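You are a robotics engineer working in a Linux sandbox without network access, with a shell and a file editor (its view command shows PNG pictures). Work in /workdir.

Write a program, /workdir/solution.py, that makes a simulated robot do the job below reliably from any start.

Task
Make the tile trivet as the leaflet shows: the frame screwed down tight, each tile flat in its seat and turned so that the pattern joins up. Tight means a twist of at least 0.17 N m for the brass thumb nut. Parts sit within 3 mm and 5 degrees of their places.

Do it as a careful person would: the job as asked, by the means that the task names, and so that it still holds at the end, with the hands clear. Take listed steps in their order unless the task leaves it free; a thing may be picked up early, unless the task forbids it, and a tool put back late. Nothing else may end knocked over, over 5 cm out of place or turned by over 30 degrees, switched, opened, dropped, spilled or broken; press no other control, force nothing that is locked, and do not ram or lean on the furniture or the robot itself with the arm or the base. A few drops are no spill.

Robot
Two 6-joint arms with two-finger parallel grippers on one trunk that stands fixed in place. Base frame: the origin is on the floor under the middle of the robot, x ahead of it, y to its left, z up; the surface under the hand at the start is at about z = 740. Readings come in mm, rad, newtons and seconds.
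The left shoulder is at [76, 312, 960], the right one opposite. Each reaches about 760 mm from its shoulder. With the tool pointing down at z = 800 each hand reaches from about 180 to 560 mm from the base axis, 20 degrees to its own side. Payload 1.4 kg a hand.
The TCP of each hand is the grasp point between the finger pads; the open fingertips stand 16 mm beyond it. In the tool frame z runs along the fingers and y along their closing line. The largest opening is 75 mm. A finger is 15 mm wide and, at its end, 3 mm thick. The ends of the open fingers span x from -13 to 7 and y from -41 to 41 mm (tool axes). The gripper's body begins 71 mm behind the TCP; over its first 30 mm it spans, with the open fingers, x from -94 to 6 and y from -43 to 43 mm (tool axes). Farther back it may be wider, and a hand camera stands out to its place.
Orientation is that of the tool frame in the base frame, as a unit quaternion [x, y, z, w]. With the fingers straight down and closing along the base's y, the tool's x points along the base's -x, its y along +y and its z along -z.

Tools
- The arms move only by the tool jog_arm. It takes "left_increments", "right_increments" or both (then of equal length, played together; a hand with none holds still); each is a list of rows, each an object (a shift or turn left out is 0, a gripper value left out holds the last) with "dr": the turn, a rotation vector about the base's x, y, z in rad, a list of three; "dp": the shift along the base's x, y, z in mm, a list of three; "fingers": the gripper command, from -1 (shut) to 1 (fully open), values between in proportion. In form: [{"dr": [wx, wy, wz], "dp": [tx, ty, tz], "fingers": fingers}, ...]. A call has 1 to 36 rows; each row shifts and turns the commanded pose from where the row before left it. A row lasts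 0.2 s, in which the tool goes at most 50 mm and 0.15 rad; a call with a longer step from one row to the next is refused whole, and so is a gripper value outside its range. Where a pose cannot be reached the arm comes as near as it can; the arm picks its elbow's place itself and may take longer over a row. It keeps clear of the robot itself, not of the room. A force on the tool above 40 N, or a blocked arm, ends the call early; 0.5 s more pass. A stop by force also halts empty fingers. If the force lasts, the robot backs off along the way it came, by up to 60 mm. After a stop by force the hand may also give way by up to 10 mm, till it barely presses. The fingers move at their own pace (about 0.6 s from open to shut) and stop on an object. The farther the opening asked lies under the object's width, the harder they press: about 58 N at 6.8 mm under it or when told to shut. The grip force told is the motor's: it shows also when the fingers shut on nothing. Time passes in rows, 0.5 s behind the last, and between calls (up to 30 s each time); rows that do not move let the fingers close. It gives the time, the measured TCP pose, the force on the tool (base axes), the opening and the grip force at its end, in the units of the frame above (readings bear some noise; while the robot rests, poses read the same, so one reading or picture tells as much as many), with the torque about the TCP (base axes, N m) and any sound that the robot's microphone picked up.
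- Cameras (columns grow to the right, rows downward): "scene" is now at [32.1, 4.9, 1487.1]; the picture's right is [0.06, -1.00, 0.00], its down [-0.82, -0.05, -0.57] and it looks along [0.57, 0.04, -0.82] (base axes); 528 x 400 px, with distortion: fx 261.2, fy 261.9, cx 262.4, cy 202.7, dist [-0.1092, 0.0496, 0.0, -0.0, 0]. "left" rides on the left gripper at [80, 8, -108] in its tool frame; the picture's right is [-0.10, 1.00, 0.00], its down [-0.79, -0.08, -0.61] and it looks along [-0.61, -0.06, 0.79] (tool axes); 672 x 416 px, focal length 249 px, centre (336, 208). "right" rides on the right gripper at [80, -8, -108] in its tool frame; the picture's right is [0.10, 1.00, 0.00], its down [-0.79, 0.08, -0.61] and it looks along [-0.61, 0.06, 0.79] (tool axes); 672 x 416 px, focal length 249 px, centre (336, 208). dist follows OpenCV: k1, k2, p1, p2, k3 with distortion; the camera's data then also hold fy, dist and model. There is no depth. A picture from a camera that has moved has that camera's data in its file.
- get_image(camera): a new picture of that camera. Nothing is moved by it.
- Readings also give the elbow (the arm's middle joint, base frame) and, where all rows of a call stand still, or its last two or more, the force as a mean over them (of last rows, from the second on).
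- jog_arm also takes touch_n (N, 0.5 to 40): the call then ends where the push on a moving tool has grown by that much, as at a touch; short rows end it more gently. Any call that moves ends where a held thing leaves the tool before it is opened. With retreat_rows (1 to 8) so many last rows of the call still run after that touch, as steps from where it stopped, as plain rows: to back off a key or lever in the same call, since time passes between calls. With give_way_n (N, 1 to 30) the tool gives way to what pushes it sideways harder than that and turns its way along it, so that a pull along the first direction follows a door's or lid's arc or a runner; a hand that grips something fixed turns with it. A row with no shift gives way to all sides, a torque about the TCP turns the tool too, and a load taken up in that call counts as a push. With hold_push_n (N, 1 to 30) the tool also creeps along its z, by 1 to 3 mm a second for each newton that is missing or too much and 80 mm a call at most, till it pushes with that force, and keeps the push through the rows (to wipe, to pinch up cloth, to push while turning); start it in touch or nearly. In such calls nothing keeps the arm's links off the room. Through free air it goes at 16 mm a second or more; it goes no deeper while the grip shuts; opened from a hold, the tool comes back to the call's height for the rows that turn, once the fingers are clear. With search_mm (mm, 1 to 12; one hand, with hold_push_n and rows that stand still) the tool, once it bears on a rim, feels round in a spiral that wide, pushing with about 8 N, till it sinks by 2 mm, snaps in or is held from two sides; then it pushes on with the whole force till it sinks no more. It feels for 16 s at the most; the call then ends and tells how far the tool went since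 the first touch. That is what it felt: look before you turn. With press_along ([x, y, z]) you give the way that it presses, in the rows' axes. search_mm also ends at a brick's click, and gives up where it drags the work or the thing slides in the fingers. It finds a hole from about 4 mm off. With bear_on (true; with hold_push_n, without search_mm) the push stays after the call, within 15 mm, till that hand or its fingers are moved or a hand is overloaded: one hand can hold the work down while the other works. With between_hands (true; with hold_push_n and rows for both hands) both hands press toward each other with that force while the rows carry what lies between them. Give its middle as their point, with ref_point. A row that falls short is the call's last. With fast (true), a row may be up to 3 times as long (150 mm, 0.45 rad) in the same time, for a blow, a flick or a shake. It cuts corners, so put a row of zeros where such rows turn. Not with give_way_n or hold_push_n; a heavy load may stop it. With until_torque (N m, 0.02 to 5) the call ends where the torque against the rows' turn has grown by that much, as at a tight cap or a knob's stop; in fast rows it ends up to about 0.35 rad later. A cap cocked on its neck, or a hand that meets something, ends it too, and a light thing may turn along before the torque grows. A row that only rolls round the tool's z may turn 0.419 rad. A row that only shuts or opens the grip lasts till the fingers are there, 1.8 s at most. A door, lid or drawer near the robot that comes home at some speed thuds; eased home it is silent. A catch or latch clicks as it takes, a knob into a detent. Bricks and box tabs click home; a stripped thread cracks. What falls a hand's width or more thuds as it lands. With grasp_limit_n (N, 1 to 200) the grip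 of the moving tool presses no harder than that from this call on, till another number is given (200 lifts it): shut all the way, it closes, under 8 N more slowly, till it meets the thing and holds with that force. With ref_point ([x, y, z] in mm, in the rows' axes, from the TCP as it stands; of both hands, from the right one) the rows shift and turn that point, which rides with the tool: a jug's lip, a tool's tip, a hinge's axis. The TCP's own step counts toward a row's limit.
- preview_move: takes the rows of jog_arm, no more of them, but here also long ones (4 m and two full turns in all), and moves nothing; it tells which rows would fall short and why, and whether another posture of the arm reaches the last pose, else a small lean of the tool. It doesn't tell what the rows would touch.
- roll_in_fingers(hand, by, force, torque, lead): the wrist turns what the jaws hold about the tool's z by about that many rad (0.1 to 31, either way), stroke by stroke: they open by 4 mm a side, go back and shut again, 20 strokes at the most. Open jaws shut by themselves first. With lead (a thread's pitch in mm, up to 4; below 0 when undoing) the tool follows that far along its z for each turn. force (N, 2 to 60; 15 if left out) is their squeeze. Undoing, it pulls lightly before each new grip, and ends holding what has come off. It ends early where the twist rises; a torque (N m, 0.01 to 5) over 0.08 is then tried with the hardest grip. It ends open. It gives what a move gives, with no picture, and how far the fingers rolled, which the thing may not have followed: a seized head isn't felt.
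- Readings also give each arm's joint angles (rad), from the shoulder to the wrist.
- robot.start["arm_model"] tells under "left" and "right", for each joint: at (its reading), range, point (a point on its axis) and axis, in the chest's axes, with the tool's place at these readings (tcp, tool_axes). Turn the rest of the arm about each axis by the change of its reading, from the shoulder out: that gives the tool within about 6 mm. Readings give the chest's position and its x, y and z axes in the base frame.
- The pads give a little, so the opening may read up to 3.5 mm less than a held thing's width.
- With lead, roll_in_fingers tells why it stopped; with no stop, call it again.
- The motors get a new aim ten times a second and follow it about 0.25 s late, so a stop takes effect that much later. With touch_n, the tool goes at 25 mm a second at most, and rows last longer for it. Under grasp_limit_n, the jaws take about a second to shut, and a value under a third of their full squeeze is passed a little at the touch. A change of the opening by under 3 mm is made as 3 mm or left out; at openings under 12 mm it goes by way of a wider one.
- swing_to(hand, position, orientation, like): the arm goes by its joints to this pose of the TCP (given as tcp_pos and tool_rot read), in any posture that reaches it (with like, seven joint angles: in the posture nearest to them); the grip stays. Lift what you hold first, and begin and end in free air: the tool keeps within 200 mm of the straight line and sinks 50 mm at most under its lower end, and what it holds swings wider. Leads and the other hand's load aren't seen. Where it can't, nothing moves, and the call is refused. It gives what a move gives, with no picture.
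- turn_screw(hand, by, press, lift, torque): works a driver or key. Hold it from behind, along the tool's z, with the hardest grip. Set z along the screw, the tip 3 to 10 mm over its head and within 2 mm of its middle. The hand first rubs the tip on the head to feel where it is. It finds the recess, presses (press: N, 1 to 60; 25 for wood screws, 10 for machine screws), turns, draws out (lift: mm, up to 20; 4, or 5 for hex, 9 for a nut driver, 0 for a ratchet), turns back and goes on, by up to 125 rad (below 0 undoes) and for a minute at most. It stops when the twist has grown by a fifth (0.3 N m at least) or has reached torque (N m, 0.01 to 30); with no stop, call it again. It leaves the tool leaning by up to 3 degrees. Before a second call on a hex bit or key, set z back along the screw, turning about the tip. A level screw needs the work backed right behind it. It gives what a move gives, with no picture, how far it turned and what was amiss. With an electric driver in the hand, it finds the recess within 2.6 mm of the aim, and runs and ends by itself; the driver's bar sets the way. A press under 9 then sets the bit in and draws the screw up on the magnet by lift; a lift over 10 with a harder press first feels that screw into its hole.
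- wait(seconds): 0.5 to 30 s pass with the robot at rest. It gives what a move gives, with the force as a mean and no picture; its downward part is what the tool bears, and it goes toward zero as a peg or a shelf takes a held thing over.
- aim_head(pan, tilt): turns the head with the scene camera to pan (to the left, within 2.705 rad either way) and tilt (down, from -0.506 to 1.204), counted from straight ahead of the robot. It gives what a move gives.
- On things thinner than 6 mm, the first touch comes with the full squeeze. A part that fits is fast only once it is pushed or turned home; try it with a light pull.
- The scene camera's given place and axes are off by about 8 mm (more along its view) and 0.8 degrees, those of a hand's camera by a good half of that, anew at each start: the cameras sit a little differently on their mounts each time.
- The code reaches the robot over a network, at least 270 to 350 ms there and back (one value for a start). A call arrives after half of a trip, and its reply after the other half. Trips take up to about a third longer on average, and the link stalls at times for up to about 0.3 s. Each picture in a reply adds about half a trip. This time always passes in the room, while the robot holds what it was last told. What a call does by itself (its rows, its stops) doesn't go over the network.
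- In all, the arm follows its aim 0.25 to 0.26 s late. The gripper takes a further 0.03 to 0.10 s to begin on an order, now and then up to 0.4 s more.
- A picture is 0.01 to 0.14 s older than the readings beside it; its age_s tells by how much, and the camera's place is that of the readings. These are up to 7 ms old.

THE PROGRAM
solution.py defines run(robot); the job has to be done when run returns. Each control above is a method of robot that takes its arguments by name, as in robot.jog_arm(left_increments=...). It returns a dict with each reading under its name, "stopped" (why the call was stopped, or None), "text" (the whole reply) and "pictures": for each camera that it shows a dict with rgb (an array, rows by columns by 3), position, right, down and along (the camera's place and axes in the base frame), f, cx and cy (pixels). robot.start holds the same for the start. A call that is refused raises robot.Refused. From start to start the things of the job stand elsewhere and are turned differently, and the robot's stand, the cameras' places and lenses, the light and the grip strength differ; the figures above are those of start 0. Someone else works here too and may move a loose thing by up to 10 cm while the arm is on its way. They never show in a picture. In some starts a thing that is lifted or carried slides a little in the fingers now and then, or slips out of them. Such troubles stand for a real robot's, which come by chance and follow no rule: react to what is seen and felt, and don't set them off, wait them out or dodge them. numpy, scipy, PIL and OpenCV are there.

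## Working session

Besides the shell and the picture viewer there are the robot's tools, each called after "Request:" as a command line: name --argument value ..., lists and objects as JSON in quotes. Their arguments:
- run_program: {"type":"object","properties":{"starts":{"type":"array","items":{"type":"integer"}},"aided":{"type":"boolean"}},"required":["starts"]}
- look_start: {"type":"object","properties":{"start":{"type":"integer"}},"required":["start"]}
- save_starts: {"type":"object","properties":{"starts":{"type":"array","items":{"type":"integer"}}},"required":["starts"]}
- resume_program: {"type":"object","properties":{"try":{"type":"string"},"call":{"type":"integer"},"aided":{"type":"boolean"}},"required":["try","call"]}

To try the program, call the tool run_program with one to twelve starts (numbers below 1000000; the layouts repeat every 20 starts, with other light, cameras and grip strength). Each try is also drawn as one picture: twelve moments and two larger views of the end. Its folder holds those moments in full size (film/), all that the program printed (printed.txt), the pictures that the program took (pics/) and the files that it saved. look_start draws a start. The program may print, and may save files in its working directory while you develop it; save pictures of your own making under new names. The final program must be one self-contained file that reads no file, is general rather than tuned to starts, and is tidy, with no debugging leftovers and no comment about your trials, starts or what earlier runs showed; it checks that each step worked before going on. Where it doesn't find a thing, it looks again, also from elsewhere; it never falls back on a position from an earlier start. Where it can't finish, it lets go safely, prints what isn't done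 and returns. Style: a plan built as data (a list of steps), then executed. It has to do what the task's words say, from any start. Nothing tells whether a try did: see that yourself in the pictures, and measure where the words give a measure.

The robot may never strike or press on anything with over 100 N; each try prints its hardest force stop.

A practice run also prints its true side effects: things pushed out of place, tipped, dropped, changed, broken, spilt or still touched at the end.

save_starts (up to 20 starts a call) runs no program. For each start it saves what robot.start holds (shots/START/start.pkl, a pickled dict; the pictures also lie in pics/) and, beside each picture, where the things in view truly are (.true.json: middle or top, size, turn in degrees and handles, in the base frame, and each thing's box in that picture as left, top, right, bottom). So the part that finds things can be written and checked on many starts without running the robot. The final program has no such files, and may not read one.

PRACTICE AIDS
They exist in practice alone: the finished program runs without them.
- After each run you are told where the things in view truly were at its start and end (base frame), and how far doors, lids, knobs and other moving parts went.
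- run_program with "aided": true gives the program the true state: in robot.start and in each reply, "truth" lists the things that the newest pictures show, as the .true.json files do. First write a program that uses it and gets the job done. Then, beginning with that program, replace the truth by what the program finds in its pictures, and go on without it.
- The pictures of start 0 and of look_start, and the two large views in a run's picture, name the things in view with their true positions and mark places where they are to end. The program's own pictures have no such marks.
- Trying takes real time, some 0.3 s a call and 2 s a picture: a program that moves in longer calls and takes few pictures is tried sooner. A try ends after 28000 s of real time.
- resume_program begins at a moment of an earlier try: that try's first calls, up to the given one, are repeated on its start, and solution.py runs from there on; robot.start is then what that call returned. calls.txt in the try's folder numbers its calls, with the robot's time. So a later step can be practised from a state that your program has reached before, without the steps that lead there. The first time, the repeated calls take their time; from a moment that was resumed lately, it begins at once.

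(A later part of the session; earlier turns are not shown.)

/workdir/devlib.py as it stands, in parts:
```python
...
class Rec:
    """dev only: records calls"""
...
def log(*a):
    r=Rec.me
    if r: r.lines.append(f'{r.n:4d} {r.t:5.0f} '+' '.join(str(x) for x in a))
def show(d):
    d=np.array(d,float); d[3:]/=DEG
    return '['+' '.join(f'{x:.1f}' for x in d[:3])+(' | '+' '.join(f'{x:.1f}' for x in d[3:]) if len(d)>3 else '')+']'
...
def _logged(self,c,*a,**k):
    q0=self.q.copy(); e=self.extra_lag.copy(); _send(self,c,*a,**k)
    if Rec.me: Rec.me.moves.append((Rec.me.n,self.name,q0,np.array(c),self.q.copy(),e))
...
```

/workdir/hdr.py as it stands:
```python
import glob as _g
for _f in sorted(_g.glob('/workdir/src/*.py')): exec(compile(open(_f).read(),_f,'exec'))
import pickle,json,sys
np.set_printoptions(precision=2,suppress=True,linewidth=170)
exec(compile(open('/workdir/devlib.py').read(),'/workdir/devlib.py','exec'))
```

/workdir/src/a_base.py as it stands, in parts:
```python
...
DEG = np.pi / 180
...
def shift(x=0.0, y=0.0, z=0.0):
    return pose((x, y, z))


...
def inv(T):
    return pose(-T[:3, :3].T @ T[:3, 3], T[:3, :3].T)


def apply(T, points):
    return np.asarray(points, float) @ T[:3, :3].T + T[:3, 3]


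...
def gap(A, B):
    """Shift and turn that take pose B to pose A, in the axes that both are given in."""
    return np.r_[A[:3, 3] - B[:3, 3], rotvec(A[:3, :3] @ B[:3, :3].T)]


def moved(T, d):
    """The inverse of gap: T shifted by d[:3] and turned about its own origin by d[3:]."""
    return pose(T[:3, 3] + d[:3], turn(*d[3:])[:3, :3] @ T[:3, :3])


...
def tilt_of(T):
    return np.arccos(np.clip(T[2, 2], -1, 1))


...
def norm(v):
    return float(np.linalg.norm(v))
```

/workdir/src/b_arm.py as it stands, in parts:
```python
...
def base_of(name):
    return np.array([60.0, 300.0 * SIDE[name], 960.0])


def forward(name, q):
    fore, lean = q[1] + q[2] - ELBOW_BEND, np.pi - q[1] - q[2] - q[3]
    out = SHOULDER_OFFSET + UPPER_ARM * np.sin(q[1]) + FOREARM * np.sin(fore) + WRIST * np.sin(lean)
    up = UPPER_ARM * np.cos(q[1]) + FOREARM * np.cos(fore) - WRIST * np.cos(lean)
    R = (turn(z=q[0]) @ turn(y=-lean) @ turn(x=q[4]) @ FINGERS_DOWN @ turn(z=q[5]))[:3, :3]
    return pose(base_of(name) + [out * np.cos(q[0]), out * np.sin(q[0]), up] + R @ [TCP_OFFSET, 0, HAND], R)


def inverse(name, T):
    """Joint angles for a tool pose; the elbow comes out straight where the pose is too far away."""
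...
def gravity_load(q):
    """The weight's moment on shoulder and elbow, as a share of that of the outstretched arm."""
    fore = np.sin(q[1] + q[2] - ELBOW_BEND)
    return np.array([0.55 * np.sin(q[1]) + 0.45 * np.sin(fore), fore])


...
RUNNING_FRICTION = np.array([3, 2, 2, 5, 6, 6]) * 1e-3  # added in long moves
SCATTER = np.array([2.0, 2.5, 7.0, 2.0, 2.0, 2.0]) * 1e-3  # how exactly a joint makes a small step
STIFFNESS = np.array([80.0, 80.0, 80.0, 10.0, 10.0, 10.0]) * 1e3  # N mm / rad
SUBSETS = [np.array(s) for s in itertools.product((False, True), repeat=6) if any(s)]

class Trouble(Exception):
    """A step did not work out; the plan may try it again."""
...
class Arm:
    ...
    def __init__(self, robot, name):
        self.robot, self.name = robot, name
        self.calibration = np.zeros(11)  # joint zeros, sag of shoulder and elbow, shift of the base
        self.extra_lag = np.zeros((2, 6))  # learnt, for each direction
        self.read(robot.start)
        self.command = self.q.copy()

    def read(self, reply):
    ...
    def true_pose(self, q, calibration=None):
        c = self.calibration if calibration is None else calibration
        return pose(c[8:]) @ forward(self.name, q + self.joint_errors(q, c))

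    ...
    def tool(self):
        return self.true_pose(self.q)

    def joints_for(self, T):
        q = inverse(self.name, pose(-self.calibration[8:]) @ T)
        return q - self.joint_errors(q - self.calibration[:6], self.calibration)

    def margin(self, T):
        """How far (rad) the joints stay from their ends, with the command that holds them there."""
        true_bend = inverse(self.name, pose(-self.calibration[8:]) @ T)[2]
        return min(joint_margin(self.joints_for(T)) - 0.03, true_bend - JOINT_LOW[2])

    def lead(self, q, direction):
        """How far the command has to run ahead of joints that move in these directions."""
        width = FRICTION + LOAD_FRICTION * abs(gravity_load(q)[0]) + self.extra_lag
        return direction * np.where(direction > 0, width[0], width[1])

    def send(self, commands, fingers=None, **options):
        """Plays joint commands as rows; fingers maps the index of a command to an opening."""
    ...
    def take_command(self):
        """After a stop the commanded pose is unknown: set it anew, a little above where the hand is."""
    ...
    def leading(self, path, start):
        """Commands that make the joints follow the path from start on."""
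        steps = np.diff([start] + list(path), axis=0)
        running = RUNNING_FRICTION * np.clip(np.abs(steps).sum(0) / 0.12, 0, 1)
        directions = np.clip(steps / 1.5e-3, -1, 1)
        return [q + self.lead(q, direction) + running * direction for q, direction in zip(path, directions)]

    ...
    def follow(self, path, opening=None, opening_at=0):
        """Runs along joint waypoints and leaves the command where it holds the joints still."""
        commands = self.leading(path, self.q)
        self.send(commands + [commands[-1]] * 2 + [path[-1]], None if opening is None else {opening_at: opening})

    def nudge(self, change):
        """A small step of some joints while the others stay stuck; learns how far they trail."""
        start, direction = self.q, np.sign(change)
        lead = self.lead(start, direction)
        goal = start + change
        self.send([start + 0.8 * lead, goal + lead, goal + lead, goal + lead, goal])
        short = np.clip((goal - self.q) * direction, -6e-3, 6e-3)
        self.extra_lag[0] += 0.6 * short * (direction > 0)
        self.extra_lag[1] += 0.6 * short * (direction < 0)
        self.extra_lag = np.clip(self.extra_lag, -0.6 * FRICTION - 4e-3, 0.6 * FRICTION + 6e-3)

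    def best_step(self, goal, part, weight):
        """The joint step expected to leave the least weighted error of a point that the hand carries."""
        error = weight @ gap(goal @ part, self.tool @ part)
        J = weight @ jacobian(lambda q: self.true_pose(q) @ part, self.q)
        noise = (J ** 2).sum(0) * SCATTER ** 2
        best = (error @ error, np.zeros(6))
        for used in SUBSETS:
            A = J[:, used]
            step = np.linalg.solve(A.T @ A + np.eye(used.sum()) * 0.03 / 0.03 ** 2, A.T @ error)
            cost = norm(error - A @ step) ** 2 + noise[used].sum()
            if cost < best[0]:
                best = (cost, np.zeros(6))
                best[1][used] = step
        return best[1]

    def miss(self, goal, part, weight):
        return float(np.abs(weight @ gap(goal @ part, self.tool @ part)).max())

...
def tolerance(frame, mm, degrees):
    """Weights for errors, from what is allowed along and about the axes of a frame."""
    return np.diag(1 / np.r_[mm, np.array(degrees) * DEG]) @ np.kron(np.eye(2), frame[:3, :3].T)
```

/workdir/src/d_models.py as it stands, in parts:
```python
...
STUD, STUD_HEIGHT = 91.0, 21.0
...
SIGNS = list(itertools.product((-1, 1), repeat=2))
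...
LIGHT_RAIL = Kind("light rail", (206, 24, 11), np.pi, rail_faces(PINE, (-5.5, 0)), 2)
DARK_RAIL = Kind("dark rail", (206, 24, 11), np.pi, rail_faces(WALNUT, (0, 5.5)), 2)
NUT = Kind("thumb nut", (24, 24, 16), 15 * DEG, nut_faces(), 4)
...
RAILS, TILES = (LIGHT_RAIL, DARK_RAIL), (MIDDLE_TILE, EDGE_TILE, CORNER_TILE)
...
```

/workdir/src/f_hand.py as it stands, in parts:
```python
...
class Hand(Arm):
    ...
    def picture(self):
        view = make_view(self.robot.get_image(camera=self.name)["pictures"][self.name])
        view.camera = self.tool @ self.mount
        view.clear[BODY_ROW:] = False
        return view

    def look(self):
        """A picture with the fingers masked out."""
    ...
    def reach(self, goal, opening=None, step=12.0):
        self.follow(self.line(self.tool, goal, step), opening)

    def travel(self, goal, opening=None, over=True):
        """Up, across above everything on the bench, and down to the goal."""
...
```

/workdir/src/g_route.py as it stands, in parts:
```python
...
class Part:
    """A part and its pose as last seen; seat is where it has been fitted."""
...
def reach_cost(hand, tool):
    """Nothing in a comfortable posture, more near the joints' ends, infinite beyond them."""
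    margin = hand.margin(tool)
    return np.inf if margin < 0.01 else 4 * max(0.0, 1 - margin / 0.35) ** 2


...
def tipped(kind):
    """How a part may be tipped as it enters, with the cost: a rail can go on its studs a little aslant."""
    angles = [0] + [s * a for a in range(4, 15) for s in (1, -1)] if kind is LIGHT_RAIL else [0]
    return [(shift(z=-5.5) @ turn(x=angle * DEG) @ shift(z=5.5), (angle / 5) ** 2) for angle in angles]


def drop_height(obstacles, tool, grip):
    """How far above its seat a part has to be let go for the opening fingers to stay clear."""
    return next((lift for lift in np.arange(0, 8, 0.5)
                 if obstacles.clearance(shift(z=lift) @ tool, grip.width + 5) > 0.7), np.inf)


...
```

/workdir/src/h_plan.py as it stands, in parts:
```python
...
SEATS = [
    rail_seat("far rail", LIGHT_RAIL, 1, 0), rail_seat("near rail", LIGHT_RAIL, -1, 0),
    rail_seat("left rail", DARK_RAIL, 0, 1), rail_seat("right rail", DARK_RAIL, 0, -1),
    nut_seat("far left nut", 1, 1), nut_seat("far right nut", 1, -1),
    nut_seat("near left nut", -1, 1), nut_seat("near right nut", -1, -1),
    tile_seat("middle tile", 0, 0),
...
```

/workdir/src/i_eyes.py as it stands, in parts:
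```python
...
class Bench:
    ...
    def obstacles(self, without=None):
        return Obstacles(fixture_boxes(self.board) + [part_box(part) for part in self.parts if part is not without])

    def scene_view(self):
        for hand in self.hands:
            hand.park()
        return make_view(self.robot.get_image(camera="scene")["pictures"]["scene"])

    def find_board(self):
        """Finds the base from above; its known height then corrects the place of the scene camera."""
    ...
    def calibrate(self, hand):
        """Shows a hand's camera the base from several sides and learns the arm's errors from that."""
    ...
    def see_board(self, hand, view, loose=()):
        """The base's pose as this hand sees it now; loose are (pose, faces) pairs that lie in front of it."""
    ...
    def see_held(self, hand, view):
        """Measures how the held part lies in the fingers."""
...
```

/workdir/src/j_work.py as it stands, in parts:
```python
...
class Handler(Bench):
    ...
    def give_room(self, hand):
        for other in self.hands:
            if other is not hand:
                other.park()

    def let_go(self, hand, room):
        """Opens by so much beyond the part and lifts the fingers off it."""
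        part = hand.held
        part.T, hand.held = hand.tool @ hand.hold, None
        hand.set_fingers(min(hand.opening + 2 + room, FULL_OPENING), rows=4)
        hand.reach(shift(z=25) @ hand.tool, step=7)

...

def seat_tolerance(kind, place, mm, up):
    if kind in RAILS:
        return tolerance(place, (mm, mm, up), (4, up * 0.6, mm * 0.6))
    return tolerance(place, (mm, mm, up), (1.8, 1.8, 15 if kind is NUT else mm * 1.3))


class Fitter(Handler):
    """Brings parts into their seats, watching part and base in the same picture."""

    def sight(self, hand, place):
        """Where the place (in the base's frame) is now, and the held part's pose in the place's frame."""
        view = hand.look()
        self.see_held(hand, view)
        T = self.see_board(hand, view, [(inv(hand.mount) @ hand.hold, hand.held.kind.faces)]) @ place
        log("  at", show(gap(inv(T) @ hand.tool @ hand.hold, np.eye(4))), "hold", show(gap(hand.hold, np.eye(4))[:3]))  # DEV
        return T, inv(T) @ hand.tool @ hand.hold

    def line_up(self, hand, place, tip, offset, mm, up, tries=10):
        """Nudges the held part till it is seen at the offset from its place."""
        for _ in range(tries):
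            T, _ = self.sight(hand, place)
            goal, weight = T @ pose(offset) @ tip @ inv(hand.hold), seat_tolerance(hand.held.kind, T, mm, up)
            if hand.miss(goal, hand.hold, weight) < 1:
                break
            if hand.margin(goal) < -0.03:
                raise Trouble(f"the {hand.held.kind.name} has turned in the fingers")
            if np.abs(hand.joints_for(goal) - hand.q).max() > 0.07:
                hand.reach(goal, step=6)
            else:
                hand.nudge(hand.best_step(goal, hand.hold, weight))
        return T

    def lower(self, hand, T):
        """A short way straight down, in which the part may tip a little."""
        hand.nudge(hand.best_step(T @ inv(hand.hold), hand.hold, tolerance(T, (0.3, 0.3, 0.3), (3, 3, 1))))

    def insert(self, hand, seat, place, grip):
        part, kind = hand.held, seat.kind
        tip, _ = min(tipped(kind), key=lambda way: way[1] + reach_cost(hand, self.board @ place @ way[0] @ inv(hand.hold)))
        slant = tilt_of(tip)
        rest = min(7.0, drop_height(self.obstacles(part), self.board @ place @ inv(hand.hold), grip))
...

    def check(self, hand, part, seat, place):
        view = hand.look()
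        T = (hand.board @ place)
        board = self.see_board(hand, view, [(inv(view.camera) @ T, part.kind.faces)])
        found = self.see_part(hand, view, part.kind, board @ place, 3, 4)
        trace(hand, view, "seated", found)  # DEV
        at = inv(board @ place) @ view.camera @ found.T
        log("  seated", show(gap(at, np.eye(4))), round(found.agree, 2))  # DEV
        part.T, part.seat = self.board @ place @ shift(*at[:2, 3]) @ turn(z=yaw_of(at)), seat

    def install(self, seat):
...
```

```bash
cd /workdir; sed -i "s/^print(len(D).*/print(len(D))/" kfit.py; python3 kfit.py | head -80
```

```text
282
[-0.017 -0.019  0.022 -0.088 -0.021 -0.069] [0.281 0.311 0.372 1.059 1.192 1.079]
[264.04  252.345   0.24   74.1   166.351  43.944  19.743] [ 0.11  -0.107  0.074] [ 0.036 -0.589  0.493  0.036  0.015  0.127] [0.275 0.303 0.395 0.563 0.579 0.512]
009_start13 29 right 0.689 cmd-q0 [ -83.   80.  -37. -318.  245.  118.] q1-cmd [-3.  3.  5.  2.  6. -1.] 7
009_start13 33 right 0.696 cmd-q0 [  94.  -44.   -1.  246. -539.  729.] q1-cmd [ 2.  6. -5. 17. -4.  2.] 11
009_start13 51 left 0.611 cmd-q0 [  657.   206.  -514.   545. -1325.  1977.] q1-cmd [  2.  -1.  30.  -8.  -4. -12.] 28
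009_start13 53 left 0.658 cmd-q0 [  0.  -6.   0. -15.  -9.  17.] q1-cmd [  3. -23.  47. -27.   6.  -1.] 5
009_start13 55 left 0.672 cmd-q0 [ 0.  0.  0. -7. -2.  3.] q1-cmd [ 1.  2. 15.  0.  1. -1.] 5
009_start13 57 left 0.589 cmd-q0 [  -2.   47. -118.   74.    2.    3.] q1-cmd [  0.  -9.  34. -18.  -3.  -2.] 6
009_start13 59 left 0.576 cmd-q0 [ 0. -6.  0. -6. -3.  4.] q1-cmd [  0.   2. -13.  11.   3.   5.] 5
009_start13 61 left 0.588 cmd-q0 [  0.   9.   0.   3.  -3. -10.] q1-cmd [ 1. -7. 12. -2. -2. -2.] 5
009_start13 63 left 0.599 cmd-q0 [ 0.  5.  0. -3.  3.  0.] q1-cmd [ -1.  -2.  11. -10.  -8.  -0.] 5
009_start13 65 left 0.625 cmd-q0 [  0. -14.   0.  -4.  17.   0.] q1-cmd [  1. -11.  27. -22.   5.  -1.] 5
009_start13 67 left 0.643 cmd-q0 [  0.   0.   0.   0. -14.   5.] q1-cmd [ 1.  1. 18. -3.  0.  2.] 5
009_start13 69 left 0.46 cmd-q0 [ -1.  35. -91.  55.  -0.   3.] q1-cmd [  1.  31. -91.  31.   0.  -3.] 6
009_start13 71 left 0.588 cmd-q0 [  5. -72. 151. -93.   1. -19.] q1-cmd [ -2.  24. -24.  18.  -1.   0.] 5
009_start13 73 left 0.59 cmd-q0 [ 0.  9.  0. 17. -3. 16.] q1-cmd [ -0.   2.   2. -11.  -2.  -4.] 5
009_start13 75 left 0.583 cmd-q0 [ 0. -4.  0.  6. -4. 12.] q1-cmd [-1.  2. -7. 15.  3. -1.] 5
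009_start13 77 left 0.585 cmd-q0 [  0.   0.   0. -11.  -3.   0.] q1-cmd [ 0. -0.  2.  7. -0.  1.] 5
009_start13 79 left 0.59 cmd-q0 [ 0.  0.  0. -7.  0.  0.] q1-cmd [ 1.  1.  6. -1.  0. -0.] 5
009_start13 81 left 0.611 cmd-q0 [ 0. -4.  0. -4.  0.  0.] q1-cmd [-1. -6. 20. -9.  0. -1.] 5
009_start13 83 left 0.592 cmd-q0 [ 0. -3.  0. -5.  0.  0.] q1-cmd [  1.   5. -19.   5.   0.  -0.] 5
009_start13 85 left 0.595 cmd-q0 [-18.   0.   0.   0.  67. -19.] q1-cmd [  2.  -1.   4.  -2. -24.   3.] 5
009_start13 88 left 0.599 cmd-q0 [ 0. -9.  0. 15.  2.  6.] q1-cmd [ 1.  3.  3. -8.  4.  1.] 5
009_start13 90 left 0.545 cmd-q0 [  4.  35. -83.  61. -14.   5.] q1-cmd [ -1.  -2.  30. -10.  -6.   2.] 5
009_start13 92 left 0.6 cmd-q0 [  0. -12.   0.  -6.  15.  -3.] q1-cmd [ -1. -17.  55. -33.  -0.  -3.] 5
009_start13 94 left 0.536 cmd-q0 [  -1.   42. -107.   64.    2.    0.] q1-cmd [ -2. -27.  43. -30.  -1.   1.] 6
009_start13 96 left 0.578 cmd-q0 [0. 8. 0. 3. 0. 0.] q1-cmd [ -1. -12.  42. -23.  -1.  -2.] 5
009_start13 98 left 0.56 cmd-q0 [ -0.  24. -71.  42.   3.   0.] q1-cmd [  1. -21.  53. -24.  -3.   2.] 6
009_start13 100 left 0.573 cmd-q0 [  0.   0.   0. -14.   0.   0.] q1-cmd [ 1.  1. 13.  4. -3. -0.] 5
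009_start13 102 left 0.506 cmd-q0 [ -0.  24. -71.  37.   4.  -1.] q1-cmd [ 1.  9.  4.  2. -3.  2.] 6
009_start13 104 left 0.561 cmd-q0 [  0. -10.   0.  -4.   3.   0.] q1-cmd [  1. -18.  55. -24.   1.  -1.] 5
009_start13 106 left 0.503 cmd-q0 [ -2.  36. -94.  50.   4.   1.] q1-cmd [ -0. -14.  37. -11.  -3.   0.] 6
009_start13 108 left 0.482 cmd-q0 [  0.   4.   0. -19.   0.   0.] q1-cmd [ -0.  -8. -21.  -4.  -4.  -1.] 5
009_start13 110 left 0.447 cmd-q0 [ 0. 18.  0. 17.  4.  0.] q1-cmd [  2.  15. -35.  10.  -3.   1.] 5
009_start13 112 left 0.506 cmd-q0 [  1. -38.  89. -41.   3.  -1.] q1-cmd [ -3.  28. -31.   3.   0.   1.] 6
009_start13 114 left 0.522 cmd-q0 [  0. -20.   0.  21.   9.   0.] q1-cmd [ -2.  19.  17. -33.  -6.   1.] 5
009_start13 116 left 0.511 cmd-q0 [  4.   9. -75.  73.  -3.   3.] q1-cmd [ -3.  -8.  64. -62.   2.  -1.] 7
009_start13 118 left 0.555 cmd-q0 [  0. -25.   0.  19.   8.  -5.] q1-cmd [ -2. -14.  44. -31.   5.  -3.] 5
009_start13 120 left 0.543 cmd-q0 [  6.  31. -75.  52. -14.  12.] q1-cmd [ -3. -21.  63. -47.   8.  -6.] 5
009_start13 122 left 0.57 cmd-q0 [ 0. -9.  0.  3.  4.  0.] q1-cmd [ -2.   0.  28. -28.  -3.   1.] 5
009_start13 124 left 0.521 cmd-q0 [  3.  25. -79.  63.  -4.   3.] q1-cmd [ -1.  21.  30. -48.   2.  -1.] 6
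009_start13 126 left 0.436 cmd-q0 [   4.   12. -101.  100.   -0.   12.] q1-cmd [ -3.   8.  16. -31.   1.  -7.] 8
009_start13 127 left 0.48 cmd-q0 [  7.   0.   0.   9. -14.   9.] q1-cmd [ -1. -13.  44. -42. -10.  -9.] 5
009_start13 129 left 0.56 cmd-q0 [ -2.   2.  40. -41.  17.   2.] q1-cmd [  1. -26.  39. -23. -15.  -2.] 8
009_start13 131 left 0.538 cmd-q0 [ -1.  26. -39.  23.  15.   2.] q1-cmd [  1. -25.  18.  -4. -16.  -3.] 4
009_start13 132 left 0.478 cmd-q0 [ -0.  -8. -84.  92.   0.  -0.] q1-cmd [  0. -10.  23.   4.   1.   1.] 8
009_start1/ 10 left 0.559 cmd-q0 [ -18.   78. -156.   32.  294. -855.] q1-cmd [ 2. -4.  6.  3.  6.  1.] 12
009_start1/ 12 left 0.585 cmd-q0 [ -82.   62.    6. -348.  241.  120.] q1-cmd [-1.  2. 20.  1.  1. -2.] 7
009_start1/ 16 left 0.545 cmd-q0 [  95.  129. -331.  415. -542.  736.] q1-cmd [ 1.  8. -5.  3.  1. -2.] 11
009_start1/ 18 left 0.584 cmd-q0 [-79. -81.  23. 322. 245. 123.] q1-cmd [ -2. -12.  16.  -8.   3.  -4.] 7
009_start0/ 9 left 0.602 cmd-q0 [ -12.  448. -669.  364.  -10.  -17.] q1-cmd [ 4.  9. -9.  8.  7.  4.] 14
009_start0/ 25 right 0.658 cmd-q0 [ -11.  225. -292.  161.   32.   -7.] q1-cmd [ 5.  1. -5.  0. -4.  6.] 9
009_start0/ 47 right 0.611 cmd-q0 [  181.   861. -1783.  1232.   773. -1274.] q1-cmd [-4.  5. 11.  1. -0.  6.] 37
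009_start0/ 49 right 0.602 cmd-q0 [  6.   0.   0. -14.   0.  -4.] q1-cmd [-2.  5. -9. 16. -0. -2.] 5
009_start0/ 51 right 0.587 cmd-q0 [  0.   0.   0. -19.  10.   5.] q1-cmd [ -1.  -7. -14.   4.  -6.  -1.] 5
009_start0/ 53 right 0.599 cmd-q0 [ 0. 13.  0.  8.  4.  0.] q1-cmd [ 1. -4. 11.  1. -2. -0.] 5
009_start0/ 55 right 0.598 cmd-q0 [  0.   0.   0. -11.   4.   0.] q1-cmd [-1.  2. -1.  9.  3.  0.] 5
009_start0/ 57 right 0.602 cmd-q0 [  0.   0.   0. -12.   0.   0.] q1-cmd [-1. -1.  4. 10. -0. -0.] 5
009_start0/ 59 right 0.597 cmd-q0 [ 0. -4.  0. -7. -4.  0.] q1-cmd [ 1.  4. -4. -4. -2.  1.] 5
009_start0/ 61 right 0.591 cmd-q0 [ 0. -5.  0.  5.  0.  0.] q1-cmd [ 0. -1. -7. 12.  1.  0.] 5
009_start0/ 63 right 0.555 cmd-q0 [  8.   0.   0.   2. -27.   0.] q1-cmd [ -1.  -4. -36.  13.  -3.  -0.] 5
009_start0/ 65 right 0.545 cmd-q0 [ 0. 23.  0.  8.  6.  0.] q1-cmd [ -0.   4. -10.   5.  -2.  -0.] 5
009_start0/ 68 right 0.618 cmd-q0 [ -0. -26.  72. -57.   5.  -0.] q1-cmd [-1.  4.  1. -1.  2.  1.] 5
009_start0/ 70 right 0.602 cmd-q0 [ 0. -5.  0.  7. -2.  4.] q1-cmd [  2.   0. -16.   5.   1.  -3.] 5
009_start0/ 72 right 0.589 cmd-q0 [ 0. 12.  0. 13. -4.  0.] q1-cmd [  1.   7. -13.  -5.   4.  -0.] 5
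009_start0/ 74 right 0.559 cmd-q0 [ 0. -5.  0.  6.  0.  4.] q1-cmd [ -2.   3. -30.  20.  -1.  -4.] 5
009_start0/ 76 right 0.543 cmd-q0 [ 0. 10.  0.  0. -3.  0.] q1-cmd [ -1.  12. -16.   7.   0.   0.] 5
009_start0/ 78 right 0.561 cmd-q0 [ 0. -3.  0.  0.  3.  0.] q1-cmd [ -0. -15.  18.   1.  -3.  -0.] 5
009_start0/ 80 right 0.534 cmd-q0 [  0.   6.   0. -10.   0.   0.] q1-cmd [  0.  18. -27.   9.  -1.   1.] 5
009_start0/ 82 right 0.531 cmd-q0 [ 0. -5.  0.  5.  0.  3.] q1-cmd [ 0. -4. -3. 22. -0.  3.] 5
009_start0/ 84 right 0.621 cmd-q0 [  2. -38.  80. -81.  -6.  -4.] q1-cmd [  0.   3.  10. -11.  -1.   4.] 6
009_start0/ 86 right 0.628 cmd-q0 [ 0.  0.  0. 12.  9.  4.] q1-cmd [ -0.  -2.   7. -15.  -5.   5.] 5
009_start0/ 87 right 0.618 cmd-q0 [ 11.   0.   0.  13. -35.  -7.] q1-cmd [ -3.   0. -10.   1.  11.   2.] 5
009_start0/ 90 right 0.621 cmd-q0 [  0. -10.   0.  17.   0.  -4.] q1-cmd [ -2.   8.   3. -10.   3.   3.] 5
009_start0/ 92 right 0.621 cmd-q0 [  0. -11.   0.   6.  -5.  -5.] q1-cmd [-1.  9. -0. -4. -6.  1.] 5
009_start0/ 94 right 0.63 cmd-q0 [ 0. -8.  0.  6.  5.  0.] q1-cmd [ 0.  5.  9.  9.  4. -0.] 5
009_start0/ 96 right 0.633 cmd-q0 [  0.  -8.   0. -15.  -3.   0.] q1-cmd [ -0.  -1.   3. -10.  -1.   0.] 5
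009_start0/ 98 right 0.632 cmd-q0 [0. 0. 0. 8. 0. 0.] q1-cmd [ 0.  1. -1. -7. -0.  0.] 5
009_start0/ 101 right 0.632 cmd-q0 [0. 6. 0. 3. 0. 0.] q1-cmd [-1. -8.  0.  1.  1. -1.] 5Exception ignored on flushing sys.stdout:
BrokenPipeError: [Errno 32] Broken pipe
```

```bash
cd /workdir
python3 - <<'EOF'
import re
p='src/b_arm.py'; s=open(p).read()
s=s.replace('''SCATTER = np.array([2.0, 2.5, 7.0, 2.0, 2.0, 2.0]) * 1e-3  # how exactly a joint makes a small step
STIFFNESS = np.array([80.0, 80.0, 80.0, 10.0, 10.0, 10.0]) * 1e3  # N mm / rad
''','''BREAKAWAY = np.array([2.2, 1.45, 1.7, 1.6, 1.3, 1.45])  # the least pulse that moves a joint, over its friction
PULSE_GAIN = np.array([0.45, 0.7, 0.9, 0.5, 0.3, 0.38])  # how far it moves for what the pulse has beyond that
SCATTER = np.array([1.5, 3.5, 6.0, 2.5, 1.3, 1.3]) * 1e-3  # how exactly it makes a small step
LONGEST_PULSE = 0.016
STIFFNESS = np.array([80.0, 80.0, 80.0, 10.0, 10.0, 10.0]) * 1e3  # N mm / rad
SHOULDER = np.eye(6)[1]
''')
s=s.replace("self.extra_lag = np.zeros((2, 6))  # learnt, for each direction","self.boost = np.zeros((2, 6))  # what pulses have lacked lately, going up and down")
s=s.replace("abs(gravity_load(q)[0]) + self.extra_lag","abs(gravity_load(q)[0])")
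a=s.index("    def nudge(self, change):"); b=s.index("    def best_step(")
s=s[:a]+'''    def nudge(self, change):
        """A small step of some joints while the others stay stuck: a short pulse that just frees them."""
        start, direction = self.q, np.sign(change)
        if np.abs(change).max() > LONGEST_PULSE:
            return self.follow([start + change])
        ways = np.array([direction > 0, direction < 0])
        pulse = BREAKAWAY * self.lead(start, direction) + 0.85 * change / PULSE_GAIN + direction * (self.boost * ways).sum(0)
        self.send([start + pulse, start + change])
        short = (start + 0.85 * change - self.q) * direction
        self.boost = np.clip(self.boost + ways * np.clip(0.5 * short / PULSE_GAIN, -4e-3, 4e-3), -8e-3, 14e-3)

'''+s[b:]
s=s.replace('''        commands = self.leading(path, self.q)
        self.send(''','''        commands = self.leading(path, self.q)
        self.boost *= 0.8
        self.send(''')
open(p,'w').write(s)
p='devlib.py'; s=open(p).read()
s=s.replace('self.extra_lag.copy()','self.boost.copy()')
open(p,'w').write(s)
p='src/g_route.py'; s=open(p).read()
s=s.replace('''    margin = hand.margin(tool)
    return np.inf if margin < 0.01 else 4 * max(0.0, 1 - margin / 0.35) ** 2
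''','''    margin, elbow = hand.margin(tool), hand.joints_for(tool)[2]
    return np.inf if margin < 0.01 else 3 * max(0.0, 1 - margin / 0.3) ** 2 + 4 * max(0.0, (1 - elbow) / 0.4) ** 2
''')
s=s.replace("for a in range(4, 15) for s","for a in range(4, 21, 2) for s").replace("(angle / 5) ** 2) for angle","(angle / 11) ** 2) for angle")
open(p,'w').write(s)
EOF
cat t2.py | head -50
```

```text
exec(open('src/a_base.py').read()+open('src/c_render.py').read()+open('models0.py').read()+open('calib.py').read())
import pickle,time,kin
np.set_printoptions(precision=2,suppress=True,linewidth=150)
G,_=pickle.load(open('cal1.pkl','rb')); B=m_board(G); W=shift(533,25,757)
data={}
for run in ['003_start0','005_start20','006_start0']:
  L=pickle.load(open(f'runs/{run}/log.pkl','rb'))
  for i,(n,k,o) in enumerate(L):
    if n!='get_image' or k['camera']=='scene': continue
    h=k['camera']; v=crude_mask(make_view(o['pictures'][h]),0); T=inv(v.camera)@W
    T=search(v,T,B,48,4,spins=np.radians([-4,0,4]))
    f=fit(v,T,B,loose_prior(20,5),passes=((4,5),(2,6),(2,4),(1,4),(1,3)))
    r=L[i-1][2]; tool=pose(r[h+'_tcp_pos'],Rotation.from_quat(r[h+'_tool_rot']).as_matrix())
    if f.agree>.8 and f.count>400: data.setdefault((run[4:],h),[]).append((kin.ik(h,tool[:3,3],tool[:3,:3])[0],inv(tool)@v.camera,f))
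def model_(h,q,x,mount):
    q=q.copy(); J=[0,1,3,4,5,6]; q[J]+=x[:6]
    f=q[1]+q[3]-kin.BEND
    q[1]+=x[6]*(.55*np.sin(q[1])+.45*np.sin(f)); q[3]+=x[7]*np.sin(f)
    return shift(*x[8:11])@pose(*kin.fk6(h,q))@mount@turn(*x[11:14])@shift(*x[14:17])
sig=np.r_[[.04]*6,.02,.02,[2]*3,[.008]*3,[4]*3]
for (run,h),D in data.items():
    def res(x,raw=False):
        r=[]
        for q,m,f in D:
            d=gap(inv(model_(h,q,x,m))@W,f.T); C=f.cov+np.diag(np.r_[[1.]*3,[.003]*3]**2)
            r.append(d if raw else np.linalg.solve(np.linalg.cholesky(C),d))
        return np.array(r) if raw else np.r_[np.ravel(r),x/sig]
    x=least_squares(res,np.zeros(17)).x; r=res(x,True)
    print(run,h,len(D),'off',x[:6]/DEG,'sag',x[6:8]/DEG,'base',x[8:11],'mount',x[11:14]/DEG,x[14:],'\n    rms',np.sqrt((r**2).mean(0))*[1,1,1,57,57,57])
```

```bash
cd /workdir; cat build.py ov.py; head -5 runs/009_start13/calls.txt; python3 - <<'EOF'
p='src/j_work.py'; s=open(p).read()
a=s.index("def seat_tolerance"); b=s.index("    def check(")
s=s[:a]+'''def seat_tolerance(kind, place, mm, up):
    if kind in RAILS:
        return tolerance(place, (mm, mm, up), (4, 0.7, mm * 0.5))
    return tolerance(place, (mm, mm, up), (1.8, 1.8, 30 if kind is NUT else mm * 1.3))


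def height_over(kind, at):
    """How far the highest bearing point of a part is above its seat, given its pose in the seat's frame."""
    points = [(-STUD, 0, 0), (STUD, 0, 0)] if kind in RAILS else [(0, 0, 0)] if kind is NUT else np.c_[SIGNS, np.zeros(4)] * 25
    return apply(at, points - np.array([0, 0, kind.size[2] / 2]))[:, 2].max() + kind.size[2] / 2


class Fitter(Handler):
    """Brings parts into their seats, watching part and base in the same picture."""

    def sight(self, hand, place):
        """Where the place (in the base's frame) is now, and the held part's pose in the place's frame."""
        view = hand.look()
        self.see_held(hand, view)
        T = self.see_board(hand, view, [(inv(hand.mount) @ hand.hold, hand.held.kind.faces)]) @ place
        log("  at", show(gap(inv(T) @ hand.tool @ hand.hold, np.eye(4))), "hold", show(gap(hand.hold, np.eye(4))[:3]), hand.q[2].round(2))  # DEV
        return T, inv(T) @ hand.tool @ hand.hold

    def line_up(self, hand, place, gate, mm, above=2.7, up=1.8, tries=14):
        """Nudges the held part onto the arc along which the shoulder alone lowers it through the gate."""
        for left in range(tries, -1, -1):
            T, _ = self.sight(hand, place)
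            fall = hand.fall(hand.hold)
            shear = np.eye(6) - np.outer(fall - np.eye(6)[2], np.eye(6)[2])
            goal = moved(T @ gate, fall * above) @ inv(hand.hold)
            weight = seat_tolerance(hand.held.kind, T, mm, up) @ shear
            log("     miss", (weight @ gap(goal @ hand.hold, hand.tool @ hand.hold)).round(1))  # DEV
            if hand.miss(goal, hand.hold, weight) < 1 + 0.06 * (tries - left) or not left:
                return T
            if hand.margin(goal) < -0.03:
                raise Trouble(f"the {hand.held.kind.name} has turned in the fingers")
            if np.abs(hand.joints_for(goal) - hand.q).max() > 0.07:
                hand.reach(goal, step=6)
            else:
                hand.nudge(hand.best_step(goal, hand.hold, weight))

    def pass_gate(self, hand, place, gate, mm, depth):
        """Lowers the held part so deep through a narrow place; gives its height over the seat."""
        kind = hand.held.kind
        level = height_over(kind, gate)
        for _ in range(5):
            T = self.line_up(hand, place, gate, mm)
            hand.sink(height_over(kind, inv(T) @ hand.tool @ hand.hold) - level + depth)
            for _ in range(2):
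                T, at = self.sight(hand, place)
                if height_over(kind, at) < level - 1.3:
                    return T, at
                hand.sink(2.5)
            log("  not in")  # DEV
            hand.sink(-5)
        raise Trouble(f"the {kind.name} does not go in")

    def insert(self, hand, seat, place, grip):
        part, kind = hand.held, seat.kind
        tip, _ = min(tipped(kind), key=lambda way: way[1] + reach_cost(hand, self.board @ place @ shift(z=seat.entry) @ way[0] @ inv(hand.hold)))
        slant = tilt_of(tip)
        rest = min(7.0, drop_height(self.obstacles(part), self.board @ place @ inv(hand.hold), grip))
        log("INSERT", seat.name, "rest", rest, "slant", slant / DEG)  # DEV
        hand.travel(self.board @ place @ shift(z=seat.entry + 9) @ tip @ inv(hand.hold))
        T, at = self.pass_gate(hand, place, shift(z=seat.entry) @ tip, 0.7, 4)
        if slant < 7 * DEG:
            hand.reach(T @ shift(z=rest - 1) @ tip @ inv(hand.hold), step=4)
            self.sight(hand, place)
        self.let_go(hand, 5)
        self.check(hand, part, seat, place)

'''+s[b:]
open(p,'w').write(s)
p='src/b_arm.py'; s=open(p).read()
s=s.replace('''    def best_step(''','''    def fall(self, part):
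        """How something in the hand moves for each mm that the shoulder alone lifts it."""
        way = gap(self.true_pose(self.q + 1e-4 * SHOULDER) @ part, self.tool @ part)
        return way / way[2]

    def sink(self, depth):
        """Lowers the hand with the shoulder alone: how far is not exact, but the way is."""
        self.follow([self.q + SHOULDER * depth / norm(self.tool[:2, 3] - base_of(self.name)[:2])])

    def best_step(''')
open(p,'w').write(s)
EOF
cat >> devlib.py <<'EOF'
KINDS={k.name:k for k in (LIGHT_RAIL,DARK_RAIL,NUT)+TILES}
def checkpoint(job,tag=''):
    r=Rec.me; log('CHECKPOINT',r.n,tag)
    st=dict(board=job.board,scene_camera=job.scene_camera,parts=[(p.kind.name,p.T,p.seat.name if p.seat else None,p.failures) for p in job.parts],
      hands=[dict({k:v for k,v in vars(h).items() if k not in('robot','reply','held','sightings')},held=job.parts.index(h.held) if h.held else None) for h in job.hands])
    pickle.dump(st,open(f'state{r.n}.pkl','wb'))
def restore(job):
    import base64
    st=pickle.loads(base64.b64decode(STATE)); seats={s.name:s for s in SEATS}
    job.board,job.scene_camera=st['board'],st['scene_camera']
    job.parts=[Part(KINDS[k],T,seats.get(s),f) for k,T,s,f in st['parts']]
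    for h,d in zip(job.hands,st['hands']):
        vars(h).update(d); h.held=None if d['held'] is None else job.parts[d['held']]
def resumed(cls,robot):
    full=dict(FIRST); full.update({k:v for k,v in robot.start.items() if k!='pictures'}); robot.start=full
    for p in full['pictures'].values(): p['rgb']=np.zeros((4,4,3))
    job=cls(robot); restore(job); return job
EOF
cat > e1.py <<'EOF'

def experiment(robot):
    job=Fitter(robot)
    for h in job.hands: h.take_command()
    job.find_board()
    for h in job.hands:
        job.give_room(h); job.calibrate(h)
    checkpoint(job)
    for seat in SEATS[:4]: job.install(seat); checkpoint(job,seat.name)
    job.scene_view()
EOF
grep -n "" runs/009_start1/log.txt | tail -30; python3 - <<'EOF'
exec(open('/workdir/hdr.py').read())
r=pickle.load(open('/workdir/runs/009_start1/rec.pkl','rb'))
for n,k,c in r['calls'][-4:]:
    print(n, c if isinstance(c,str) else c['text'][:900])
print(r['moves'][-1][4], r['moves'][-1][3][-1])
EOF
```

```text
import sys,glob
# build.py final | dev [experiment.py]
src=''.join(('\n' if i else '')+open(f).read() for i,f in enumerate(sorted(glob.glob('src/*.py'))))
if sys.argv[1]=='final': src=''.join(l for l in src.splitlines(True) if not l.rstrip().endswith('# DEV'))
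else: src+=''.join(open(f).read() for f in sys.argv[2:])+open('devlib.py').read()
compile(src,'solution.py','exec'); open('solution.py','w').write(src); print(len(src.splitlines()),'lines')
# ov.py run cols scale crop|- n1 n2 ... : pictures of calls with fitted edge points
import sys,glob,pickle,cv2,numpy as np
d=glob.glob(f'runs/{sys.argv[1]}*')[0]; cols=int(sys.argv[2]); sc=float(sys.argv[3]); crop=[0,0,672,290] if sys.argv[4]=='-' else [int(v) for v in sys.argv[4].split(',')]
R=pickle.load(open(d+'/rec.pkl','rb')); files=sorted(f for f in glob.glob(d+'/pics/*.png') if not f.split('/')[-1].startswith('000'))
files.sort(key=lambda f:int(f.split('/')[-1].split('_')[0]))
ns=[i+1 for i,c in enumerate([c for c in R['calls'] if isinstance(c[2],dict)]) if c[0]=='get_image']; F=dict(zip(ns,files)); ims=[]
for a in sys.argv[5:]:
    plain=a.endswith('p'); n=int(a.rstrip('p')); n=min(F,key=lambda k:abs(k-n))
    im=cv2.resize(cv2.imread(F[n])[crop[1]:crop[3],crop[0]:crop[2]],None,fx=sc,fy=sc,interpolation=cv2.INTER_CUBIC if sc>=1 else cv2.INTER_AREA); txt=str(n)
    for t in R['traces']:
        if t['n']==n and t['px'] is not None:
            txt+=f" {t['what']}{t['agree']:.2f}"
            if not plain:
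              for p,h in zip(t['px'].astype(float),t['hits']): cv2.circle(im,(int((p[0]-crop[0]+.5)*sc),int((p[1]-crop[1]+.5)*sc)),1 if sc>1.4 else 0,((255,120,0) if t['what']=='board' else (0,220,0)) if h else (0,0,255),-1)
    cv2.putText(im,txt,(3,14),0,.5,(0,0,255),1); ims.append(im)
h=max(i.shape[0] for i in ims); w=max(i.shape[1] for i in ims); ims=[np.pad(i,((0,h-i.shape[0]),(0,w-i.shape[1]),(0,0))) for i in ims]
while len(ims)%cols: ims.append(ims[0]*0)
cv2.imwrite('v/o.png',np.vstack([np.hstack(ims[i:i+cols]) for i in range(0,len(ims),cols)]))
1 0.9 s swing_to
2 2.0 s swing_to
3 5.0 s jog_arm
4 7.4 s jog_arm
5 7.8 s get_image
25:  19    44 cal left -50 22 0.93 851 [-3.9 1.4 -5.0 | 0.4 0.5 -0.1]
26:  19    44 calibration [-16.1   1.8   5.1 -11.5   8.6   9.2   5.6   5.2  -1.1  -1.4   2.6] [0.0 -0.1 -0.0 | -0.1 -0.0 0.0]
27:  20    49 STOPPED stopped in row 22 (left hand): the arm was blocked; the commanded pose is now the measured one
28:  21    50 Traceback (most recent call last):
29:  File "solution.py", line 1608, in run
30:    try: (globals().get('experiment') or _run)(r)
31:         ~~~~~~~~~~~~~~~~~~~~~~~~~~~~~~~~~~~~~^^^
32:  File "solution.py", line 1560, in experiment
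33:    job.give_room(h); job.calibrate(h)
34:    ~~~~~~~~~~~~~^^^
35:  File "solution.py", line 1449, in give_room
36:    other.park()
37:    ~~~~~~~~~~^^
38:  File "solution.py", line 988, in park
39:    self.travel(goal, None if self.held else FULL_OPENING)
40:    ~~~~~~~~~~~^^^^^^^^^^^^^^^^^^^^^^^^^^^^^^^^^^^^^^^^^^^
41:  File "solution.py", line 983, in travel
42:    self.follow(up + across + down, opening, len(up))
43:    ~~~~~~~~~~~^^^^^^^^^^^^^^^^^^^^^^^^^^^^^^^^^^^^^^
44:  File "solution.py", line 261, in follow
45:    self.send(commands + [commands[-1]] * 2 + [path[-1]], None if opening is None else {opening_at: opening})
46:    ~~~~~~~~~^^^^^^^^^^^^^^^^^^^^^^^^^^^^^^^^^^^^^^^^^^^^^^^^^^^^^^^^^^^^^^^^^^^^^^^^^^^^^^^^^^^^^^^^^^^^^^^^
47:  File "solution.py", line 1602, in _logged
48:    q0=self.q.copy(); e=self.extra_lag.copy(); _send(self,c,*a,**k)
49:                                               ~~~~~^^^^^^^^^^^^^^^
50:  File "solution.py", line 227, in send
51:    raise Trouble(f"the {self.name} arm was stopped: {why}")
52:<run_path>.Trouble: the left arm was stopped: stopped in row 22 (left hand): the arm was blocked; the commanded pose is now the measured one
53:
54:  21    50 cpu 12
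jog_arm time_s: 43.6
left_tcp_pos: [478.8, -43.1, 865.1]
left_tool_rot: [0.681, 0.705, -0.137, 0.142]
left_contact_force: [-5.7, 3.8, -0.3]
left_wrist_torque: [-0.05, -0.04, 0.03]
left_opening: 75.0
left_finger_force: 0.1
left_joint angles: [0.651, 1.11, 0.0, 0.585, 1.189, 1.265, -0.846]
left_elbow: [263.9, 144.0, 1077.1]
right_tcp_pos: [253.8, -474.7, 967.2]
right_tool_rot: [0.007, 1.0, -0.001, -0.005]
right_contact_force: [-0.5, 1.0, 0.2]
right_wrist_torque: [-0.02, 0.0, 0.0]
right_opening: 75.0
right_finger_force: 0.0
right_joint angles: [-0.632, 0.096, 0.0, 1.777, 1.276, 1.578, -0.618]
right_elbow: [96.8, -327.1, 1223.1]
left joints allow a turn about the tool's z of: [1.222, -0.175]
chest position: [0.0, -0.1, 960.1]
chest axes: [[1.0, 0.0, 0.0], [0.0, 1.0, 0.0], [0.0, 0.0, 1.0]]
head pan, tilt: [-0.159, 0.97]
get_image taken
jog_arm time_s: 49.3
left_tcp_pos: [261.6, 471.2, 958.5]
left_tool_rot: [0.001, 1.0, -0.001, 0.006]
left_contact_force: [0.3, -0.6, -0.4]
left_wrist_torque: [0.03, 0.0, -0.01]
left_opening: 75.0
left_finger_force: 0.1
left_joint angles: [-0.614, 0.098, 0.0, 1.806, 1.229, 1.562, -0.616]
left_elbow: [98.0, 326.2, 1223.1]
right_tcp_pos: [254.2, -474.9, 967.4]
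right_tool_rot: [0.007, 1.0, -0.001, -0.004]
right_contact_force: [-1.0, 0.7, 0.3]
right_wrist_torque: [-0.02, 0.04, 0.01]
right_opening: 75.0
right_finger_force: 0.0
right_joint angles: [-0.632, 0.096, 0.0, 1.775, 1.276, 1.578, -0.618]
right_elbow: [96.8, -327.1, 1223.1]
left joints allow a turn about the tool's z of: [1.396, -2.793]
the left forearm leant on something, up to 11 N
chest position: [0.0, -0.1, 960.1]
chest axes: [[1.0, 0.0, 0.0], [0.0, 1.0, 0.0], [0.0, 0.0, 1.0]]
head pan, tilt: [-0.159, 0.97]
stops so far: 1
stopped in row 22 
swing_to time_s: 50.4
left_tcp_pos: [260.9, 470.7, 962.1]
left_tool_rot: [0.0, 1.0, -0.002, 0.004]
left_contact_force: [-1.9, -0.8, -2.7]
left_wrist_torque: [0.03, -0.06, 0.01]
left_opening: 75.0
left_finger_force: 0.0
left_joint angles: [-0.614, 0.098, 0.0, 1.792, 1.246, 1.562, -0.614]
left_elbow: [98.0, 326.2, 1223.1]
right_tcp_pos: [254.2, -475.0, 967.4]
right_tool_rot: [0.007, 1.0, -0.001, -0.004]
right_contact_force: [-1.1, 0.7, 0.1]
right_wrist_torque: [-0.04, -0.04, -0.01]
right_opening: 75.0
right_finger_force: 0.2
right_joint angles: [-0.632, 0.096, 0.0, 1.775, 1.276, 1.578, -0.618]
right_elbow: [96.8, -327.1, 1223.1]
chest position: [0.0, -0.1, 960.1]
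chest axes: [[1.0, 0.0, 0.0], [0.0, 1.0, 0.0], [0.0, 0.0, 1.0]]
head pan, tilt: [-0.159, 0.97]
stops so far: 1
[-0.7  1.1  0.6  1.2 -0.3  0.8] [-0.7  1.1  0.6  1.2 -0.3  0.8]
```

```bash
cd /workdir; ls runs/009_start1 runs/009_start1/film; python3 - <<'EOF'
exec(open('/workdir/hdr.py').read())
r=pickle.load(open('/workdir/runs/009_start1/rec.pkl','rb'))
n,k,c=r['calls'][-2]; print(c['text'][900:]); 
q=r['moves'][-1][3][-1]; T=forward('left',q)
np.set_printoptions(precision=2)
for row in k['left_increments']:
    T=moved(T,np.r_[row['dp'],row['dr']]); print(T[:3,3].round(), inverse('left',T))
import glob
for f in glob.glob('/workdir/runs/*/rec.pkl'):
    r=pickle.load(open(f,'rb'))
    if isinstance(r,dict):
      for i,(n,k,c) in enumerate(r['calls']):
        if isinstance(c,dict) and 'leant' in c['text']: print(f,i,[l for l in c['text'].split('\n') if 'leant' in l])
EOF
```

```text
runs/009_start1:
calls.txt
film
film.png
log.txt
pics
printed.txt
rec.pkl
solution.py

runs/009_start1/film:
00_0s.png
01_7s.png
02_7s.png
03_7s.png
04_19s.png
05_24s.png
06_31s.png
07_37s.png
08_44s.png
09_44s.png
10_49s.png
11_51s.png
(left hand): the arm was blocked; the commanded pose is now the measured one
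[489. -14. 888.] [-0.61  1.03  0.63  1.21 -0.27  0.82]
[497.  11. 893.] [-0.56  1.    0.68  1.21 -0.26  0.81]
[504.  39. 899.] [-0.51  0.96  0.73  1.22 -0.25  0.8 ]
[510.  72. 906.] [-0.45  0.91  0.78  1.22 -0.24  0.79]
[514. 108. 913.] [-0.39  0.86  0.85  1.22 -0.22  0.78]
[514. 147. 920.] [-0.32  0.81  0.91  1.22 -0.21  0.77]
[510. 188. 928.] [-0.24  0.75  0.99  1.22 -0.19  0.75]
[502. 229. 934.] [-0.16  0.69  1.06  1.23 -0.17  0.74]
[489. 269. 941.] [-0.08  0.62  1.14  1.23 -0.15  0.72]
[471. 307. 947.] [ 0.    0.56  1.22  1.23 -0.13  0.71]
[450. 342. 952.] [ 0.08  0.5   1.3   1.23 -0.11  0.69]
[425. 373. 956.] [ 0.16  0.43  1.38  1.24 -0.09  0.68]
[399. 399. 959.] [ 0.24  0.37  1.45  1.24 -0.08  0.66]
[372. 421. 961.] [ 0.32  0.31  1.52  1.24 -0.06  0.65]
[345. 438. 963.] [ 0.39  0.26  1.59  1.24 -0.04  0.64]
[320. 450. 963.] [ 0.45  0.21  1.65  1.24 -0.03  0.62]
[296. 459. 963.] [ 0.51  0.16  1.71  1.25 -0.01  0.61]
[275. 465. 963.] [ 0.56  0.12  1.76  1.25 -0.    0.6 ]
[258. 470. 963.] [0.61 0.09 1.8  1.25 0.01 0.6 ]
[244. 472. 962.] [0.64 0.06 1.84 1.24 0.02 0.59]
[244. 472. 962.] [0.64 0.06 1.84 1.24 0.02 0.59]
[244. 472. 962.] [0.64 0.06 1.84 1.24 0.02 0.59]
[255. 473. 957.] [ 0.63  0.09  1.82  1.23 -0.01  0.61]
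/workdir/runs/009_start1/rec.pkl 19 ['the left forearm leant on something, up to 11 N']
/workdir/runs/008_start1/rec.pkl 19 ['the left forearm leant on something, up to 5 N']
/workdir/runs/008_start1/rec.pkl 25 ['the left forearm leant on something, up to 4 N']
/workdir/runs/008_start1/rec.pkl 54 ['the left forearm leant on something, up to 4 N']
```

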